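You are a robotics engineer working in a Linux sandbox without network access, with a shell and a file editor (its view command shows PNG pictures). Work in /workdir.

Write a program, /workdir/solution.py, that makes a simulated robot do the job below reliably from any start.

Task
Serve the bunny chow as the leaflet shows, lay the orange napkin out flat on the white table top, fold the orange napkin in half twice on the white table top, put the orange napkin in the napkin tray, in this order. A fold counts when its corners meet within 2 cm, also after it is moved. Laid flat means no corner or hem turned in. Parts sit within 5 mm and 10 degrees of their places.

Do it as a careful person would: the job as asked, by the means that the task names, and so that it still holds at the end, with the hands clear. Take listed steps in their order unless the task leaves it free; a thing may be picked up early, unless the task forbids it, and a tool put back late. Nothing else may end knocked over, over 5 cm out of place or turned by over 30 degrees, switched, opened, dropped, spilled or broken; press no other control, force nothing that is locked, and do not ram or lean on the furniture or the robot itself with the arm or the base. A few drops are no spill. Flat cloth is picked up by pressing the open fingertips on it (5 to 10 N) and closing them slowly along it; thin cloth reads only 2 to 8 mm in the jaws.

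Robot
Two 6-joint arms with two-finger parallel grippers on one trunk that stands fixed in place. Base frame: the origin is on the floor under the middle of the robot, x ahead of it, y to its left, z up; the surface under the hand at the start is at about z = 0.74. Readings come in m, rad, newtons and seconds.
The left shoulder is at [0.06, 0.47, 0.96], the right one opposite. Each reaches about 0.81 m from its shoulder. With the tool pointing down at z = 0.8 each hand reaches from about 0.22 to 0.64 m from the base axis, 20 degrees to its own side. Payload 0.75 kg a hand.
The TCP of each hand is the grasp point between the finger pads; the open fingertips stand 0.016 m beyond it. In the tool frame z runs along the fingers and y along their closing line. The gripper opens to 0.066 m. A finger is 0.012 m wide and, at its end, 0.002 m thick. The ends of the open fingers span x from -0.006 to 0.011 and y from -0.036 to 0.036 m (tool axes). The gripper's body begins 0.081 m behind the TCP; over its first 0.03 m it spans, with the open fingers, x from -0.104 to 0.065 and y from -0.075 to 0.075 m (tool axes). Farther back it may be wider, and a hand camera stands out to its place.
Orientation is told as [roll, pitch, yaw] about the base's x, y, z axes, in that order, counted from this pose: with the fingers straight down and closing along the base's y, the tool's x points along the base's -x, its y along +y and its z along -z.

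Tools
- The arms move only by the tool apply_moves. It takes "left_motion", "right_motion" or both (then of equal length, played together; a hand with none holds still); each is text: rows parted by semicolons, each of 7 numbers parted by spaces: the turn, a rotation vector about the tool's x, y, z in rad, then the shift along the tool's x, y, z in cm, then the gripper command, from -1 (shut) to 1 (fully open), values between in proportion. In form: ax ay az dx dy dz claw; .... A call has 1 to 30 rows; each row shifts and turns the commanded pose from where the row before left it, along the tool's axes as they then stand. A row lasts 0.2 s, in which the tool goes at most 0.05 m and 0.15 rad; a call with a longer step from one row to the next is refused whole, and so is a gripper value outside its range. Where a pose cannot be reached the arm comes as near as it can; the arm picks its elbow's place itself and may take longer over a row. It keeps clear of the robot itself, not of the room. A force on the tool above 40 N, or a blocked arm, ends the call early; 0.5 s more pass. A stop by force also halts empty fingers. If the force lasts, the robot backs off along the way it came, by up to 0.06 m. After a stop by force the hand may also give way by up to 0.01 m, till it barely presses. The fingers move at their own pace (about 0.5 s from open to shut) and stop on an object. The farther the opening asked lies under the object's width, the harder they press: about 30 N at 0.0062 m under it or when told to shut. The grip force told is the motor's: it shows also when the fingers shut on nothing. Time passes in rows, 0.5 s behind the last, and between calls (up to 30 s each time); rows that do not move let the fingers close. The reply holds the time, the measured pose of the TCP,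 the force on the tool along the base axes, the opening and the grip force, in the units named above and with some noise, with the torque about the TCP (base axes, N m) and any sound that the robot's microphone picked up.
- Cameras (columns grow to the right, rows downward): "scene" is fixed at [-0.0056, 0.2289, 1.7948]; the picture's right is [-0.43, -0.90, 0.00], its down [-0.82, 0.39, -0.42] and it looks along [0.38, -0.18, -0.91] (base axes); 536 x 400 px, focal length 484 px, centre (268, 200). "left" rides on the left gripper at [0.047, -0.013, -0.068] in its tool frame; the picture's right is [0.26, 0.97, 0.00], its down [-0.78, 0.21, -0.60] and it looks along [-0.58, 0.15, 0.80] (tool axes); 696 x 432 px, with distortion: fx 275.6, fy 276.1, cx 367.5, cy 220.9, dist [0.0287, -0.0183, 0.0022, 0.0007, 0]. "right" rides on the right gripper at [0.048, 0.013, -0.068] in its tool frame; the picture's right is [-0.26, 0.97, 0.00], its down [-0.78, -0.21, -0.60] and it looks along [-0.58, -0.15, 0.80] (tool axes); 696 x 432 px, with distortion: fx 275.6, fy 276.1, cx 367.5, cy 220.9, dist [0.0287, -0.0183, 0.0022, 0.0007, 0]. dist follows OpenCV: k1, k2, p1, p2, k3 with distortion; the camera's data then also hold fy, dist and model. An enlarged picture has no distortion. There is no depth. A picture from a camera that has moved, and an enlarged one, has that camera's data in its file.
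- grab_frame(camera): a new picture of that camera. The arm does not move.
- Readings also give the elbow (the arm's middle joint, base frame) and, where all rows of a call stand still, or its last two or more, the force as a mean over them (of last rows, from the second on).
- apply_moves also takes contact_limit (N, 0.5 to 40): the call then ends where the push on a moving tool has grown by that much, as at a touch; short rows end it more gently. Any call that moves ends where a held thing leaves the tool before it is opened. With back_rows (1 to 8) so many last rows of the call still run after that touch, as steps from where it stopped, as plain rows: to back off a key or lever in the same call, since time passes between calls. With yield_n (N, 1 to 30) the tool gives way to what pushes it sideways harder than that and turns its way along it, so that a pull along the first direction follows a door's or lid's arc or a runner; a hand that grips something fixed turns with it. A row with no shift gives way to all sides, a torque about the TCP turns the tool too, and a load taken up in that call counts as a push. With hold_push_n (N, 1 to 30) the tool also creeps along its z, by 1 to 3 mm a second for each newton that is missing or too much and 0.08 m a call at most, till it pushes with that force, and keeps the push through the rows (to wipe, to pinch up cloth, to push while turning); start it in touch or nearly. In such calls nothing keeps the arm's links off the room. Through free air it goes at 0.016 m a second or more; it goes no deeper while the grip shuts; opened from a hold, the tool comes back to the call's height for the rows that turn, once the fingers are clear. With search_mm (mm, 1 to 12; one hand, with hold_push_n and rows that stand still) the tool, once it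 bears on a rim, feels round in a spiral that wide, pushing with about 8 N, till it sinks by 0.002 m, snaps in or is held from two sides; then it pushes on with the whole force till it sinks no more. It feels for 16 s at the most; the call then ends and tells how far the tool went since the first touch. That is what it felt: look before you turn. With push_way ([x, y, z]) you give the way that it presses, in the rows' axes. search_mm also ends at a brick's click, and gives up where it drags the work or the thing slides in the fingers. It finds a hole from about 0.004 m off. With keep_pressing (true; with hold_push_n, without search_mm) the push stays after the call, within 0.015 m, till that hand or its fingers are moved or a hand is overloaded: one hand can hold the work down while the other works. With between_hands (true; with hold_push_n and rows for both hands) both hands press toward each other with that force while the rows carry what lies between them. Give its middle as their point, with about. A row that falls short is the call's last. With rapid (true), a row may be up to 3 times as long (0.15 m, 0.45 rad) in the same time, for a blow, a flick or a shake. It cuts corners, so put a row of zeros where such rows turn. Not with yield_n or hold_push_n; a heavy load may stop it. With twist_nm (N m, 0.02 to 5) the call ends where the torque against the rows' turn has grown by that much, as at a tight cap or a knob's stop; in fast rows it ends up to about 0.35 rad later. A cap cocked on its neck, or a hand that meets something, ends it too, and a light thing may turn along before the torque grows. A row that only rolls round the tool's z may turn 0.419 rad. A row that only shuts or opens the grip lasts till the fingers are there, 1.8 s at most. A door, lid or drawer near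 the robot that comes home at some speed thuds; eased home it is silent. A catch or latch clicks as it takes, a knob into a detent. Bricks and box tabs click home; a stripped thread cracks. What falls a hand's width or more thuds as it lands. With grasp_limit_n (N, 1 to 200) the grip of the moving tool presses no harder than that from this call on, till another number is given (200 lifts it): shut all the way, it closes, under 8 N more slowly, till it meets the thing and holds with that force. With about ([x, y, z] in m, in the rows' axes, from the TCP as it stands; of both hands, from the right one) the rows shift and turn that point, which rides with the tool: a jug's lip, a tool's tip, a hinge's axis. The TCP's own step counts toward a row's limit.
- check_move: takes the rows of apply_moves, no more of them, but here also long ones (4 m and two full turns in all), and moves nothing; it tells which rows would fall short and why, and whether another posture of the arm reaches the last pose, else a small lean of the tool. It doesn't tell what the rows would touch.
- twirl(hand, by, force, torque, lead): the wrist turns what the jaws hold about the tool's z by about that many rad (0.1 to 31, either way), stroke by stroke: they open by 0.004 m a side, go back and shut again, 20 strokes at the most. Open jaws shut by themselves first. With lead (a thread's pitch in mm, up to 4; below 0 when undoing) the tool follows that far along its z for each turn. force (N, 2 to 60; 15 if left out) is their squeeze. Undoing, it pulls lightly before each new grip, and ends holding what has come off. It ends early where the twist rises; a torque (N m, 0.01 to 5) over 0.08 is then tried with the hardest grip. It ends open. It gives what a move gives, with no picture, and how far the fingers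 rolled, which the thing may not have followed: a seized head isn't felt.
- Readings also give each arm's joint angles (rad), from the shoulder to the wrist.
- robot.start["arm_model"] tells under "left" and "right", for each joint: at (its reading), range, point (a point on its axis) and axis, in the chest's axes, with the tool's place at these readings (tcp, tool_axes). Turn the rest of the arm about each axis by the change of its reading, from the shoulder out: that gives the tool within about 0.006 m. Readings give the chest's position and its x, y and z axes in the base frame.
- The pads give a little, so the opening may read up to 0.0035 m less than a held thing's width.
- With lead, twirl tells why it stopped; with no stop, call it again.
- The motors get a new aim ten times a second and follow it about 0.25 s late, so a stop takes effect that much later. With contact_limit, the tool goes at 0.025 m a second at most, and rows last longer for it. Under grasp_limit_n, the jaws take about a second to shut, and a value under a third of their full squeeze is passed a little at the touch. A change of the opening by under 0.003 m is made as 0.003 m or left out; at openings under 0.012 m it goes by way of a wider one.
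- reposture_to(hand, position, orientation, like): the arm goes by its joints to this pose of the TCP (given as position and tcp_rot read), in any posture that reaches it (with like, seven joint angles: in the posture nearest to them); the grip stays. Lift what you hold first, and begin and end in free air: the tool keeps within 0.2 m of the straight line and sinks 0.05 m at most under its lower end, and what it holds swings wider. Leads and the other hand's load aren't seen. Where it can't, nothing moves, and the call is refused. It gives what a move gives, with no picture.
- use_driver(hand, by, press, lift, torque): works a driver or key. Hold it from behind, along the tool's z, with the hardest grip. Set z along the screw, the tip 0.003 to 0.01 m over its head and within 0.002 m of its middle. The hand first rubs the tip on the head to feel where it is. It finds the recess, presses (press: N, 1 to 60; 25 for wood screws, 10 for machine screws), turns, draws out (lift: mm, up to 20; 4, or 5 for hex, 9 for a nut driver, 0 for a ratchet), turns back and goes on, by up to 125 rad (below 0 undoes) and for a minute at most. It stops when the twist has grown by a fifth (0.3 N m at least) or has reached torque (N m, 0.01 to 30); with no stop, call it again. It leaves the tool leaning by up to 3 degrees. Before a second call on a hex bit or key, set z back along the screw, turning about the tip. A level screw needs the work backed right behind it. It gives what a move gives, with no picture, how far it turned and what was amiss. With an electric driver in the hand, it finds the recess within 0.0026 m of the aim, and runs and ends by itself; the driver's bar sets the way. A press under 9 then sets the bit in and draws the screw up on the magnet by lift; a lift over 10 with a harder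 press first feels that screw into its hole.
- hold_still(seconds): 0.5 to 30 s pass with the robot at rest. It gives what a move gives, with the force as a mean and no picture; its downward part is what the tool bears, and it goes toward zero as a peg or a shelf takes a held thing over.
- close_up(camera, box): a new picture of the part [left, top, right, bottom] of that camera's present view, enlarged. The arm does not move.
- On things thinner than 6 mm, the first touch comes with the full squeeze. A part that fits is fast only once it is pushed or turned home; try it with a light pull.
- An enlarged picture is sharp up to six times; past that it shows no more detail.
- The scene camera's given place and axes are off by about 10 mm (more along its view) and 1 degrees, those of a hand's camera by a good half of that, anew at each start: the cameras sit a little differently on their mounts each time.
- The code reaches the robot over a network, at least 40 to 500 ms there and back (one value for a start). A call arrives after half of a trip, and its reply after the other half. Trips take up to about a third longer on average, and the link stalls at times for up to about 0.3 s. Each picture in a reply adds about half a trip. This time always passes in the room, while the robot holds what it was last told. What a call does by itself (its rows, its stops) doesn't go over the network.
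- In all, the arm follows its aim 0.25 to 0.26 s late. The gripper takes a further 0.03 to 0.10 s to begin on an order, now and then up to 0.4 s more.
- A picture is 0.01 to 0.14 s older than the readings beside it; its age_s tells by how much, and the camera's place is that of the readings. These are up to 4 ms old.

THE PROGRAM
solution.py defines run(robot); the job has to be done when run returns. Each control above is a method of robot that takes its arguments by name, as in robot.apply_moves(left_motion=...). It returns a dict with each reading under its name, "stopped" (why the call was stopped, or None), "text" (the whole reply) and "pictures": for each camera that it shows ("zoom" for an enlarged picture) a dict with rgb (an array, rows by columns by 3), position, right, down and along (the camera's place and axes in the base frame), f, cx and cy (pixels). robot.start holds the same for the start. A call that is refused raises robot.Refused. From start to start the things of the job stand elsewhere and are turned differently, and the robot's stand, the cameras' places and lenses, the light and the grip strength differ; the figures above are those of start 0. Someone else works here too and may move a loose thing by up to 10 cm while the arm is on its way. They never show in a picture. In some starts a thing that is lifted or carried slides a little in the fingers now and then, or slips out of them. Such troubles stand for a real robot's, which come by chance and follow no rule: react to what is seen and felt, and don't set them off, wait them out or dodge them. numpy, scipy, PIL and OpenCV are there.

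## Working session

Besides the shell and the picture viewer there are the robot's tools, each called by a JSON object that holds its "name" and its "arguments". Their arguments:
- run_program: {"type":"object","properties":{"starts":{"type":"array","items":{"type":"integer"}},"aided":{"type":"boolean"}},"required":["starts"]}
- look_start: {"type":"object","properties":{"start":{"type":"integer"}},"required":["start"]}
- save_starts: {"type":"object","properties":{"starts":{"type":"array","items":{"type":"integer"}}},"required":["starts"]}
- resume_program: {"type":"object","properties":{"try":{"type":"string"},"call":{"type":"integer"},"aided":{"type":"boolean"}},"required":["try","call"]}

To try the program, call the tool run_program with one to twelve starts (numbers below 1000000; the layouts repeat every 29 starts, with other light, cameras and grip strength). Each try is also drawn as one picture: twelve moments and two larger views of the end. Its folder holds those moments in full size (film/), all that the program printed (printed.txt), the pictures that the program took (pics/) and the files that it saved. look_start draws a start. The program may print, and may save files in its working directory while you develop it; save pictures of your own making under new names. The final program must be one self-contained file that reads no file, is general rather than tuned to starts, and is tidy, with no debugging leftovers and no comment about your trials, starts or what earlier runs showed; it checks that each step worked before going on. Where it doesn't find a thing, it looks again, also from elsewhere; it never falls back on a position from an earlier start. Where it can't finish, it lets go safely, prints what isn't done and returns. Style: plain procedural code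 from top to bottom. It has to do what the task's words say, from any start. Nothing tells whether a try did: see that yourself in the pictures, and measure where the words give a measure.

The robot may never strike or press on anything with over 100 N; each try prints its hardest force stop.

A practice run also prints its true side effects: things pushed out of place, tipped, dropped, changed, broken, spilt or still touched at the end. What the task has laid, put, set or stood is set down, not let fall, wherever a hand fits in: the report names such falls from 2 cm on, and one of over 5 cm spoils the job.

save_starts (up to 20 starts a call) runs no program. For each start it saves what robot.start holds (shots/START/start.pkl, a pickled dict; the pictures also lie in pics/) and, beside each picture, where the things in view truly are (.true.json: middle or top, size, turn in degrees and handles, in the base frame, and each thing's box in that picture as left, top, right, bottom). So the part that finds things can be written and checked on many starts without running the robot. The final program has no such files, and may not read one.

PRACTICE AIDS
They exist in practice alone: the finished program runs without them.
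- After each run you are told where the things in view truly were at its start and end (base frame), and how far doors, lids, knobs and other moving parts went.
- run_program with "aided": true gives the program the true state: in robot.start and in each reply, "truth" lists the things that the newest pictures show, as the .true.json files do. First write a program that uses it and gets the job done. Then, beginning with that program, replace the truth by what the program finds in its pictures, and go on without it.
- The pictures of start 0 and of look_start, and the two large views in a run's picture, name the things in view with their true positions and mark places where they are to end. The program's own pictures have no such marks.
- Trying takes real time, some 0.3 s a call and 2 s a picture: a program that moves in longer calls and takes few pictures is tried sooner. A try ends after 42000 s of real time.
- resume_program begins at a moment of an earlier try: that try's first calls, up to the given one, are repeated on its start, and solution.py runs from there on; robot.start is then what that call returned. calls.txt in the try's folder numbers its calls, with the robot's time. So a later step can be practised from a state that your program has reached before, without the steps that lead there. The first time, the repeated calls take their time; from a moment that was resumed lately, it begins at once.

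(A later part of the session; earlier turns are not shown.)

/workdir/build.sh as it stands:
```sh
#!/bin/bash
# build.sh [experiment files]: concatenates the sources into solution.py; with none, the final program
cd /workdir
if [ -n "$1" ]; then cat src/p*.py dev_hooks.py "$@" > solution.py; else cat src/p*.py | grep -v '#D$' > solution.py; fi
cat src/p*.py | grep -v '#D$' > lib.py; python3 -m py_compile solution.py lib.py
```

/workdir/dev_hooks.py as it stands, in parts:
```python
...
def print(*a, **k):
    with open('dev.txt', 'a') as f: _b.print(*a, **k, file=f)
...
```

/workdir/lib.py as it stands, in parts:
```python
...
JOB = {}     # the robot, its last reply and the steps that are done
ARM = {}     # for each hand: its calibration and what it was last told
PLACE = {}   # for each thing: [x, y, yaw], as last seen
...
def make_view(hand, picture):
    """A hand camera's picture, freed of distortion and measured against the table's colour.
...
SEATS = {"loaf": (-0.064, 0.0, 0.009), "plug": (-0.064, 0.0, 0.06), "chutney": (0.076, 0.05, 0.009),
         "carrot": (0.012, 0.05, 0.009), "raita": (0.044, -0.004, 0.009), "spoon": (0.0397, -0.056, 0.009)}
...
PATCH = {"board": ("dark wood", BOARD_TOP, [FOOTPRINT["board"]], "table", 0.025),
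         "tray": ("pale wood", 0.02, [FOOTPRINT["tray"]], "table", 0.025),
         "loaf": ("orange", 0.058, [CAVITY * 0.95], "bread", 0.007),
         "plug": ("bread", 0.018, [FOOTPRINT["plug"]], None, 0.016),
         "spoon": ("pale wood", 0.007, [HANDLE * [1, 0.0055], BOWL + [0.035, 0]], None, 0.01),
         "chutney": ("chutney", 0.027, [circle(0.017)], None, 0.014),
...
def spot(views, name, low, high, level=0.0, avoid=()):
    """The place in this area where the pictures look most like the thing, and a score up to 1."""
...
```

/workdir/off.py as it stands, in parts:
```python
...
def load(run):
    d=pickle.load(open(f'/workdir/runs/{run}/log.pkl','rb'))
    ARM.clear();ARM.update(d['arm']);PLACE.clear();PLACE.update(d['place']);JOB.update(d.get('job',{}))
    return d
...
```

```bash
cd /workdir; cat src/p5_serve.py | head -250; cat t45.py
```

```text
# ---------------------------------------------------------------- finding things

def largest_piece(mask, points):
    """The outline of the largest piece that this mask marks on a grid of points; None if it is too small for the napkin."""
    mask = cv2.morphologyEx(mask.astype(np.uint8), cv2.MORPH_OPEN, np.ones((3, 3), np.uint8))
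    loop = max(cv2.findContours(mask, cv2.RETR_EXTERNAL, cv2.CHAIN_APPROX_NONE)[0], key=cv2.contourArea, default=None)
    if loop is None or cv2.contourArea(loop) * length(points[1, 0] - points[0, 0]) ** 2 < 0.007:
        return None
    return points[loop[:, 0, 1], loop[:, 0, 0], :2]


def find_cloth(views, low, high, step=0.003):
    """The outline of the napkin on the table in this area, or None."""
    points = at_height(grid(low, high, step), TABLE + 0.002)
    mask = np.nan_to_num(from_above(views, [likeness(view, "cloth") for view in views], points)) > 0.5
    for name in PLACE:
        if name in PATCH:
            mask &= distance_to(name, points)[0] > 0
    return largest_piece(mask, points)


def find_table_edge(views):
    """Where the table top begins, on the robot's side."""
    points = at_height(grid((0.1, -0.4), (0.45, 0.4), 0.003), TABLE)
    share = np.nan_to_num(from_above(views, [likeness(view, "table") for view in views], points)).mean(1)
    return points[np.argmax(share > 0.6 * share.max()), 0, 0]


def find_things(views):
    """Find the leaflet, the table's edge, the loose parts and the napkin in pictures of the whole table."""
    if "leaflet" not in PLACE:
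        place, score = find_leaflet(views)
        if score > 0.25:
            PLACE["leaflet"] = place
    JOB["edge"] = find_table_edge(views)
    loose = [name for name in SEATS if name not in JOB["done"]]
    for name in loose:
        PLACE.pop(name, None)
        LEVEL.pop(name, None)
    for name in loose:
        place, score = spot(views, name, (0.15, -0.75), (0.75, 0.4), avoid=[thing for thing in PLACE if thing in PATCH])
        if score > 0.5:
            PLACE[name] = place
    JOB["cloth"] = find_cloth(views, (0.15, -0.4), (0.8, 0.7))
    if JOB["cloth"] is not None:
        PLACE["heap"] = np.r_[JOB["cloth"].mean(0), 0.0]


def look_for(name):
    """Search for a part that is not where it was: first around there, then all over the table."""
    if name in PLACE:
        view = look_at(nearer_hand(PLACE[name]), PLACE[name], 0.3)
        measure(view, "board", 0.0)
        for level in (0.0, BOARD_TOP):
            LEVEL[name] = level
            if measure(view, name, 0.14, tilt=0.1) and (distance_to("board", at_height(PLACE[name], 0.0))[0] < 0) == (level > 0):
                return True
    for shift in (0.03, -0.04):
        for hand in HANDS:
            travel(hand, overview_poses(hand, shift * SIDE[hand])[0])
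        find_things(overview(HANDS, shift))
        if name in PLACE and measure(look_at(nearer_hand(PLACE[name]), PLACE[name], 0.22), name, 0.04):
            return True
    return False


# ---------------------------------------------------------------- planning the grasps

GRIP = {"loaf": 9, "plug": 6, "chutney": 20, "carrot": 20, "raita": 20, "spoon": 20}
BREAD = ("loaf", "plug")
HOVER = 0.05


def seat_of(name):
    """Where a part belongs, as [x, y, yaw]; the plug goes by the loaf that it closes."""
    if name == "plug":
        return PLACE["loaf"]
    return np.r_[laid(SEATS[name][:2], PLACE["board"]), PLACE["board"][2]]


def grasps_of(name):
    """Ways to hold a part, as rows of the hand's pose in the part's frame and the width held."""
    pitches, across = np.arange(-0.8, 0.81, 0.1), [-np.pi / 2, np.pi / 2]
    if name == "loaf":
        return combinations([0], [0], [0.04], [-0.07, 0, 0.07], pitches, across, [0.058])
    if name == "plug":
        return np.vstack([combinations([0], [0], [0.0155], [-0.12, 0, 0.12], pitches, yaws, [width])
                          for yaws, width in ((across, 0.04), ([0, np.pi], 0.056))])
    if name == "spoon":
        return np.vstack([combinations([-0.04, -0.028, -0.015, 0.0], [0], [0.0028 + 0.01 * roll ** 2], [roll], pitches, [0, np.pi], [0.011])
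                          for roll in (-0.4, -0.3, -0.15, 0, 0.15, 0.3, 0.4)])
    return combinations([0], [0], [0.017], [0], pitches, np.arange(24) * np.pi / 12, [0.0415])


def wide_enough(width):
    return np.minimum(OPENING, width + np.where(width < 0.02, 0.013, 0.02))


def holding_poses(hand, grasps, places, level):
    xy = places[..., :2] + grasps[..., :1] * way(places[..., 2])
    angles = grasps[..., 3:6] + places[..., 2:] * [0, 0, 1]
    return unwound(hand, np.concatenate([at_height(xy, TABLE + level + grasps[..., 2]), angles], -1))


def awkwardness(hand, poses, openings, skip):
    """The cost of working at these poses: 100 or more where they are out of reach or touch something."""
    cost = np.maximum(strain(hand, poses), strain(hand, backed(poses, HOVER)) / 2) + strain(hand, raised(poses, HOVER)) // 100 * 2
    cost[cost >= 50] = 200.0
    for opening in np.unique(openings):
        these = (cost < 50) & (openings == opening)
        room = np.minimum(*(clearance(p[these], hand_points(opening), skip) for p in (poses, backed(poses, 0.025))))
        cost[these] += np.clip(1 - room / 0.014, 0, 9) ** 2 * 6 + 100 * (room < 0)
    return cost


def seat_choices(name):
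    """Rows of the turns about the vertical, and about the spoon's handle, that a part may have over its seat."""
    turns = np.arange(0, 2 * np.pi, PERIOD.get(name, np.pi / 12))
    return combinations(turns, np.arange(-0.4, 0.41, 0.1) if name == "spoon" else [0.0])


def seat_costs(hand, name, grasps):
    """For each of these grasps and each seat choice, the cost of putting the part in its seat."""
    costs = []
    for yaw, roll in seat_choices(name):
        poses = holding_poses(hand, grasps, seat_of(name) + [0, 0, yaw], SEATS[name][2] + 0.004 * (name == "spoon"))
        poses[:, 3] += roll * np.cos(grasps[:, 5])
        costs.append(awkwardness(hand, poses, grasps[:, 6] + 0.007, (name, "board") + ("loaf",) * (name == "plug")) + 5 * abs(roll))
    return np.array(costs).T


def lean_costs(hand, grasps):
    return 6 * np.abs(grasps[:, 3]) + 2 * np.abs(grasps[:, 4]) + (hand == "left") + (grasps[:, 6] == 0.056)


def pick_choices(hand, name):
    """The best grasps for a part where it lies, and their costs."""
    grasps, level = grasps_of(name), LEVEL.get(name, 0.0)
    under = ["board"] * (level > 0) + ["loaf"] * (level > 0.03)
    poses = holding_poses(hand, grasps, PLACE[name], level)
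    cost = awkwardness(hand, poses, wide_enough(grasps[:, 6]), [name] + under) + lean_costs(hand, grasps)
    best = np.argsort(cost)[:60]
    return grasps[best], cost[best]


def plan_part(name):
    """The cost, hand and grasp of the best way to take a part straight to its seat."""
    plans = []
    for hand in HANDS:
        grasps, cost = pick_choices(hand, name)
        cost = cost + seat_costs(hand, name, grasps).min(1)
        plans.append((cost.min(), hand, grasps[cost.argmin()], None))
    return min(plans, key=lambda plan: plan[0])


def plan_relay(name):
    """The cost, hand, grasp and free place for a part that must be put down and taken anew on its way."""
    steps = np.arange(-0.175, 0.18, 0.025)
    places = PLACE[name] + combinations(steps, steps, np.arange(12) * np.pi / 6)
    points = at_height(places[:, None, :2] + np.linspace(-1, 1, 3)[:, None] * SIZE[name][0] * way(places[:, None, 2]), TABLE)
    room = [distance_to(thing, points)[0] for thing in PLACE if thing in SIZE and thing != name] + [points[..., 0] - JOB["edge"]]
    if JOB["cloth"] is not None:
        room.append(length(points[..., None, :2] - JOB["cloth"][::4]).min(-1))
    room = np.min(room, axis=(0, 2)) - SIZE[name][1]
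    places, onward = places[room > 0.015], []
    for hand in HANDS:
        grasps = grasps_of(name)[grasps_of(name)[:, 5] < np.pi + 0.1]
        cost = seat_costs(hand, name, grasps).min(1) + lean_costs(hand, grasps)
        onward += [cost[i] + 2 * strain(hand, holding_poses(hand, grasps[i], places, 0.0)) for i in np.argsort(cost)[:40]]
    onward = np.min(onward, 0) + 60 * np.maximum(0.05 - room[room > 0.015], 0)
    plans = [(200.0, None, None, None)]
    for hand in HANDS:
        for grasp, cost in list(zip(*pick_choices(hand, name)))[:8]:
            few = np.argsort(onward + strain(hand, holding_poses(hand, grasp, places, 0.0)))[:30]
            poses = holding_poses(hand, grasp, places[few], 0.0)
            cost = cost + onward[few] + awkwardness(hand, poses, np.full(len(few), grasp[6] + 0.01), [name])
            plans.append((cost.min(), hand, grasp, places[few[cost.argmin()]]))
    return min(plans, key=lambda plan: plan[0])


def plan_step(name):
    """The best next move of a part.  Only where there is no other may the hand come close over the soft heap of cloth."""
    for level in (0.0, -0.035):
        LEVEL["heap"] = level
        cost, hand, grasp, place = plan_part(name)
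        if cost > 12:
            cost, hand, grasp, place = min(plan_relay(name), (cost + 2, hand, grasp, place), key=lambda plan: plan[0])
        if cost < 100:
            break
    return cost, hand, grasp, place


# ---------------------------------------------------------------- serving

def draw_out_board():
    """If a seat lies too near the robot's deck, grip the board between two hollows and draw it out a little."""
    start = PLACE["board"]
    for pull in (0.0, 0.015, 0.03, 0.042):
        PLACE["board"] = start + [pull, 0, 0]
        upright = {name: grasps_of(name)[np.abs(grasps_of(name)[:, 3:5]).sum(1) < 0.01] for name in ("loaf", "chutney", "spoon")}
        if all(min(seat_costs(hand, name, grasps[:12]).min() for hand in HANDS) < 1.2 for name, grasps in upright.items()):
            break
    PLACE["board"] = start
    if not pull:
        return
    hand = "right"
    measure(look_at(hand, start, 0.3), "board", 0.14)
    pairs = np.array([(seat_of(a)[:2], seat_of(b)[:2]) for a in DISHES for b in DISHES if a != b])
    poses = unwound(hand, np.c_[at_height(pairs.mean(1), TABLE + 0.0105), np.zeros((6, 2)), heading(pairs[:, 0] - pairs[:, 1]) + np.pi / 2])
    pose = poses[(awkwardness(hand, poses, np.full(6, 0.056), ["board"]) - poses[:, 0]).argmin()]
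    travel(hand, raised(pose, 0.04), 0.056)
    lower({hand: pose}, [0.02, 0.008, 0.0])
    set_opening([hand], 0.0, grasp_limit_n=25)
    set_opening([hand], 0.0)
    print('   board grip', gap(hand), pull)  #D
    creep({hand: pose + [pull, 0, 0, 0, 0, 0]}, pace=0.005)
    let_go(hand, 0.04)
    measure(look_at(hand, start + [pull, 0, 0], 0.3), "board", 0.06)
    print('   board', PLACE['board'] - start)  #D


def let_go(hand, width):
    """Open the fingers and draw back; where they catch in a hollow, ease them out of it first."""
    opening, start = min(OPENING, width + 0.008), where(hand)
    for rise in (0.005, 0.01, 0.015):
        set_opening([hand], opening, 2)
        if gap(hand) < opening - 0.003:
            set_opening([hand], opening, 2)
        if gap(hand) > opening - 0.003:
            break
        print('   CAUGHT', gap(hand))  #D
        set_opening([hand], 0.0)
        creep({hand: raised(start, rise)})
    else:
        set_opening([hand], opening, 2)
    glide({hand: backed(ARM[hand]["goal"], HOVER + 0.02)}, pace=0.012)
    renew_aim(hand)


def pick_up(name, hand, grasp):
    """Take a part with this grasp.  Gives its origin and axes in the tool's frame, or None."""
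    level, above = LEVEL.get(name, 0.0), SIZE[name][3] - grasp[2]
    planned = holding_poses(hand, grasp, PLACE[name], level)
    park(other(hand))
    travel(hand, backed(planned, HOVER + above), OPENING)
    fit = measure(look(hand), name, 0.03, tilt=0.1 if level and name != "plug" else 0.008)
    if not fit:
        look_for(name)
import pickle,sys,glob
from lib import *
np.set_printoptions(precision=3,suppress=True,linewidth=160)
NM={'loaf':'curry','plug':'plug','spoon':'spoon','chutney':'chutney','carrot':'carrot','raita':'raita'}
for r in sorted(glob.glob('runs/12[16]_start*')+glob.glob('runs/111_start*')):
    try:d=pickle.load(open(r+'/log.pkl','rb'))
    except Exception: continue
    e=[l for l in d['log'] if l['tag']=='loaf'][0]
    PLACE.clear();PLACE.update({k:e['place'][k] for k in ('board','tray','leaflet') if k in e['place']});ARM.update(e['arm']);vs=[]
    for l in d['log'][:6]:
        JOB['reply']=l['reply'];vs.append(make_view(l['hand'],l['picture']))
    T=d['start'].get('truth');T={t['name']:t for t in T} if T else {};T.update(d['log'][19]['truth']);out=[]
    for n in SEATS:
        p,s=spot(vs,n,(0.15,-.75),(.75,.4),avoid=[t for t in PLACE if t in PATCH]);PLACE[n]=p
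        t=[t for k,t in T.items() if NM[n] in k and 'centre' in t][0]
        out.append('%s %.2f/%d'%(n[:3],s,length(p[:2]-t['centre'][:2])*1e3))
    print(r[5:],*out,'white',ARM['left']['white'].round(),ARM['right']['white'].round())
```

```bash
cd /workdir; sed -n 250,460p src/p5_serve.py; ./build.sh ex.py e52.py; cat > t47.py <<'P'
import pickle,sys,glob
from lib import *
np.set_printoptions(precision=3,suppress=True,linewidth=160)
NM={'loaf':'curry','plug':'plug','spoon':'spoon','chutney':'chutney','carrot':'carrot','raita':'raita'}
d=pickle.load(open('runs/152_start43/log.pkl','rb'))
print(len(d['log']),d['place'])
e=d['log'][19]
PLACE.clear();PLACE.update({k:d['place'][k] for k in ('board','tray','leaflet') if k in d['place']});ARM.update(d['arm']);vs=[]
for l in d['log'][:6]:
    JOB['reply']=l['reply'];vs.append(make_view(l['hand'],l['picture']))
T=d['log'][-1]['truth']
for n in SEATS:
    p,s=spot(vs,n,(0.15,-.75),(.75,.4),avoid=[t for t in PLACE if t in PATCH]);PLACE[n]=p
    t=[t for k,t in T.items() if NM[n] in k and 'centre' in t][0]
    print(n,s,p,t['centre'])
cv2.imwrite('v/a.png',np.vstack([np.hstack([v['rgb'][...,::-1] for v in vs[i::2]]) for i in (0,1)]))
P
python3 t47.py
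```

```text
        look_for(name)
        return None
    pose = holding_poses(hand, grasp, PLACE[name], level)
    if length(pose[:2] - planned[:2]) > 0.015 or abs(pose[5] - planned[5]) > 0.25:
        return None
    if level:
        pose[:2] += fit["axes"][:2, 2] * (grasp[2] + above / 2)
        pose[2] = max(pose[2], TABLE + BOARD_TOP + 0.001)
    glide({hand: backed(pose, above + 0.024)}, pace=0.012, opening=wide_enough(grasp[6]))
    for back in (above + 0.012, above / 4 + 0.003, 0.0):
        creep({hand: backed(pose, back)})
    trim([hand], 0.002, 2)
    set_opening([hand], 0.0, grasp_limit_n=GRIP[name])
    set_opening([hand], 0.0)
    print('   grip', name, hand, grasp.round(2), gap(hand), JOB['reply'][hand + '_grasp_force'], ((where(hand) - pose) * 1e3).round(1)[:3])  #D
    if not grasp[6] * (0.7 if name in BREAD else 1.0) - 0.004 < gap(hand) < grasp[6] + 0.005:
        let_go(hand, grasp[6])
        return None
    now = where(hand)
    origin, axes = attitude(now).T @ (body_of(name)[1] - now[:3]), attitude(now).T @ fit["axes"]
    origin[1] = -grasp[2] * axes[1, 2]
    LEVEL.pop(name, None)
    glide({hand: raised(pose, 0.035)}, pace=0.012)
    return None if has_lost(hand, name, grasp) else (origin, axes)


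def pose_for(hand, hold, place, level, roll=0.0):
    """The hand's pose at which what it holds is at this place."""
    axes, pivot = turn(2, place[2]) @ turn(0, roll), np.array([0, 0, 0.006])
    tool = axes @ hold[1].T
    return make_pose(hand, at_height(place, TABLE + level) + pivot - axes @ pivot - tool @ hold[0], tool)


def see_held(view, name, hold, width):
    """Fit the part between the fingers, which squash the bread.  Gives its origin and axes in the tool's frame."""
    tip, tool = view["tool"]
    closing = np.abs(hold[1][1])
    squash = 1 - closing ** 2 * (1 - view["gap"] / width) * (name in BREAD)
    fits = [fit_shape(view, lambda eye: edges_of(name, eye / squash) * np.r_[squash, squash, 1, 1, 1],
                      tip + tool @ (hold[0] + shift), tool @ hold[1], np.r_[0.004 - 0.003 * closing, 0.015 + 0.05 * closing],
                      reaches=(16, 10, 6, 4, 3))
            for shift in ([0, 0, 0], [0, 0, 0.007], [0.005, 0, 0], [-0.005, 0, 0])]
    fit = max(fits, key=lambda fit: fit["met"] * (1.15 if fit is fits[0] else 1))
    print('   held', name, fit['met'], round(fit['share'], 2), ((tool.T @ (fit["origin"] - tip) - hold[0]) * 1e3).round(1), np.degrees(spin_of(tool.T @ fit['axes'] @ hold[1].T)).round(1))  #D
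    return (tool.T @ (fit["origin"] - tip), tool.T @ fit["axes"]) if fit["share"] > 0.45 and fit["met"] > 20 else hold


def held_body(view, name, hold):
    tip, tool = view["tool"]
    return [(name, tip + tool @ hold[0], tool @ hold[1])]


def load_of(name, hold):
    """What travel() has to know of a held part."""
    points = np.vstack([at_height(loop[::4], z) for rings in BODIES[name] for loop, z in rings])
    return dict(load=hold[0] + points @ hold[1].T, skip=[name], pace=0.025)


def has_lost(hand, name, grasp):
    """True if the part has left the fingers; it is then thought to lie under them."""
    if gap(hand) > grasp[6] / 2:
        return False
    print('   LOST', name, where(hand))  #D
    PLACE[name] = np.r_[where(hand)[:2], PLACE[name][2]]
    glide({hand: raised(where(hand), 0.03)})
    renew_aim(hand)
    look_for(name)
    return True


def wiggle(hand):
    """Circle the fingertips from the wrist, so that a part that rests on the rim of its seat slips in."""
    pose, steps = ARM[hand]["goal"], np.arange(1, 19)
    arm = attitude(pose)[:, 2] * (WRIST + TIP[2])
    swings = [spin(at_height(size * way(angle), 0.0)) for size, angle in zip(np.interp(steps, [0, 9, 16, 18], [0.012, 0.028, 0.028, 0]), steps * 0.85)]
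    play({hand: [np.r_[make_pose(hand, pose[:3] + swing @ arm - arm, swing @ attitude(pose)), 0.0] for swing in swings]})


def see_board_past(hand, name, hold):
    """Measure the board, looking past the part in the hand."""
    for aside in (0.12, -0.12, 0.0):
        view = look_at(hand, PLACE["board"][:2] + [0, aside], 0.28, **load_of(name, hold))
        held = held_body(view, name, hold)
        fit = measure(view, "board", 0.0, held) or measure(view, "board", 0.14, held)
        if fit:
            return fit
    return None


def aim_at_seat(name, hand, grasp, hold):
    """Carry the held part over its seat and aim it by sight.  Gives the pose in which it
    will sit, its turn there and how it lies in the hand, or None if it is lost on the way."""
    seen = None
    for _ in range(3):
        yaw, roll = seat_choices(name)[seat_costs(hand, name, grasp[None])[0].argmin()]
        planned = pose_for(hand, hold, seat_of(name) + [0, 0, yaw], SEATS[name][2], roll)
        travel(hand, raised(planned, 0.035 if name == "plug" else 0.05), **load_of(name, hold))
        if has_lost(hand, name, grasp):
            return None
        view = look(hand)
        hold = see_held(view, name, hold, grasp[6])
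        seen = measure(view, "board", 0.0, held_body(view, name, hold)) or seen
        if name == "plug":
            seen = measure(view, "loaf", 0.0, held_body(view, name, hold)) or seen
        pose = pose_for(hand, hold, seat_of(name) + [0, 0, yaw], SEATS[name][2], roll)
        print('   aim', ((pose - planned) * 1e3).round(1), seen and (seen['met'], round(float(seen['share']), 2))); aim_truth(view, name, hold)  #D
        if not seen:
            seen = see_board_past(hand, name, hold)
        elif length(pose[:2] - planned[:2]) < 0.015:
            break
    # The fingertips stay above the rim of the seat.
    pose[2] = max(pose[2], TABLE + (SEATS["loaf"][2] + SIZE["loaf"][3] + 0.005 if name == "plug" else BOARD_TOP))
    return pose, yaw, hold


def went_in(name, hand, grasp, hold, pose):
    """Ease the held part into its seat.  False if it is felt or seen to catch on the rim."""
    for height in (0.006, 0.0015):
        creep({hand: raised(pose, height)})
    if name != "plug":
        press([hand], 3.0, 0.007)
        print('   pressed', ((where(hand) - pose) * 1e3).round(1)[:3], round(push_felt(hand), 1), end='')  #D
        wiggle(hand)
    print('   end', ((where(hand) - pose) * 1e3).round(1)[:3], round(push_felt(hand), 1))  #D
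    high = where(hand)[2] - pose[2]
    if name == "spoon":
        return creep({hand: raised(where(hand), 0.002)})
    if name in DISHES:
        return high < 0.0035
    origin, axes = see_held(look(hand), name, hold, grasp[6])
    seat_truth(name)  #D
    return high < 0.006 and length(spin_of(axes @ hold[1].T)[:2]) < 0.07


def put_in_seat(name, hand, grasp, hold):
    """Set the held part down in its seat, aiming anew where it catches.  False if it is lost on the way."""
    for tries_left in (2, 1, 0):
        aim = aim_at_seat(name, hand, grasp, hold)
        if aim is None:
            return False
        pose, yaw, hold = aim
        lower({hand: pose}, [0.028, 0.02, 0.012])
        trim([hand], 0.0007)
        if has_lost(hand, name, grasp):
            return False
        if went_in(name, hand, grasp, hold, pose) or not tries_left:
            break
        glide({hand: raised(pose, 0.03)}, pace=0.012)
    LEVEL[name], PLACE[name] = SEATS[name][2], seat_of(name) + [0, 0, yaw]
    let_go(hand, grasp[6])
    return True


def put_aside(name, hand, grasp, hold, place):
    pose = pose_for(hand, hold, place, 0.0)
    travel(hand, raised(pose, 0.03), **load_of(name, hold))
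    if not has_lost(hand, name, grasp):
        lower({hand: pose}, [0.012, 0.002])
        press([hand], 2.0, 0.01)
        PLACE[name] = place
        let_go(hand, grasp[6])


def misfit(hand, name):
    """Look at a part on the board.  Under 1 if it sits well in its seat."""
    set_opening([hand], OPENING)
    for distance in (0.0, 0.2, 0.27):
        view = look_at(hand, seat_of(name), distance) if distance else look(hand)
        base = measure(view, "board", distance / 5)
        if name == "plug":
            base = measure(view, "loaf", 0.0)
            PLACE[name][:2] = PLACE["loaf"][:2]
        fit = measure(view, name, 0.0, tilt=0.008 if name == "plug" else 0.15)
        if base and fit:
            turned = wrap(PLACE[name][2] - seat_of(name)[2], PERIOD.get(name, 1e-9))
            high = (fit["origin"][2] - base["origin"][2] - SEATS[name][2]) * (name != "plug")
            print('   seen', (own_frame(seat_of(name), PLACE[name]) * 1e3).round(1), 'yaw %.1f high %.1f tilt %.1f share %.2f' % (np.degrees(turned), high * 1e3, np.degrees(np.arccos(fit['axes'][2, 2])), fit['share']), distance)  #D
            aside, lean = length(PLACE[name][:2] - seat_of(name)[:2]), length(fit["axes"][:2, 2])
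            if name == "spoon":
                return max(aside / 0.0046, abs(turned) / 0.12, high / 0.006, lean / 0.13)
            return max(aside / 0.0035, abs(turned) / 0.1, high / 0.0028, lean / 0.055)
    look_for(name)
    return 9.0


def serve(name):
    """Bring one part to its seat.  True once it is seen to sit there."""
    puts = 0
    for _ in range(12):
        if name not in PLACE and not look_for(name):
            return False
        part, (cost, hand, grasp, place) = name, plan_step(name)
        neighbours = [thing for thing in SEATS if thing in PLACE and thing != name and thing not in JOB["done"]]
        if cost > 100 and neighbours:
            part = min(neighbours, key=lambda thing: length(PLACE[thing][:2] - PLACE[name][:2]))
            cost, hand, grasp, place = plan_relay(part)
        if cost > 100:
            return False
        hold = pick_up(part, hand, grasp)
        if hold and place is not None:
            put_aside(part, hand, grasp, hold, place)
        elif hold and put_in_seat(name, hand, grasp, hold):
            puts += 1
            r = misfit(hand, name)
            seat_truth(name)  #D
            if r < (1.0 if puts < 3 else 1.8):
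                return True
    return False
32 {'board': array([ 0.345, -0.113,  4.73 ]), 'tray': array([0.524, 0.471, 1.163]), 'leaflet': array([ 0.669, -0.088, -0.044]), 'heap': array([0.515, 0.154, 0.   ]), 'loaf': array([ 0.514, -0.292,  2.6  ]), 'plug': array([ 0.606, -0.088,  3.   ]), 'chutney': array([ 0.614, -0.216,  0.   ]), 'carrot': array([ 0.434, -0.438,  0.   ]), 'spoon': array([0.58 , 0.006, 3.4  ])}
loaf 0.7027614934636084 [ 0.514 -0.292  2.6  ] [0.513, -0.287, 0.77]
plug 0.8458141641437749 [ 0.606 -0.088  3.   ] [0.606, -0.083, 0.752]
chutney 0.7030681725659065 [ 0.614 -0.216  0.   ] [0.612, -0.211, 0.756]
carrot 0.8147546273762316 [ 0.434 -0.438  0.   ] [0.433, -0.435, 0.756]
raita 0.2841576770983636 [ 0.634 -0.372  0.   ] [0.633, -0.367, 0.756]
spoon 0.8780289697118349 [0.58  0.006 3.4  ] [0.574, 0.01, 0.746]
```

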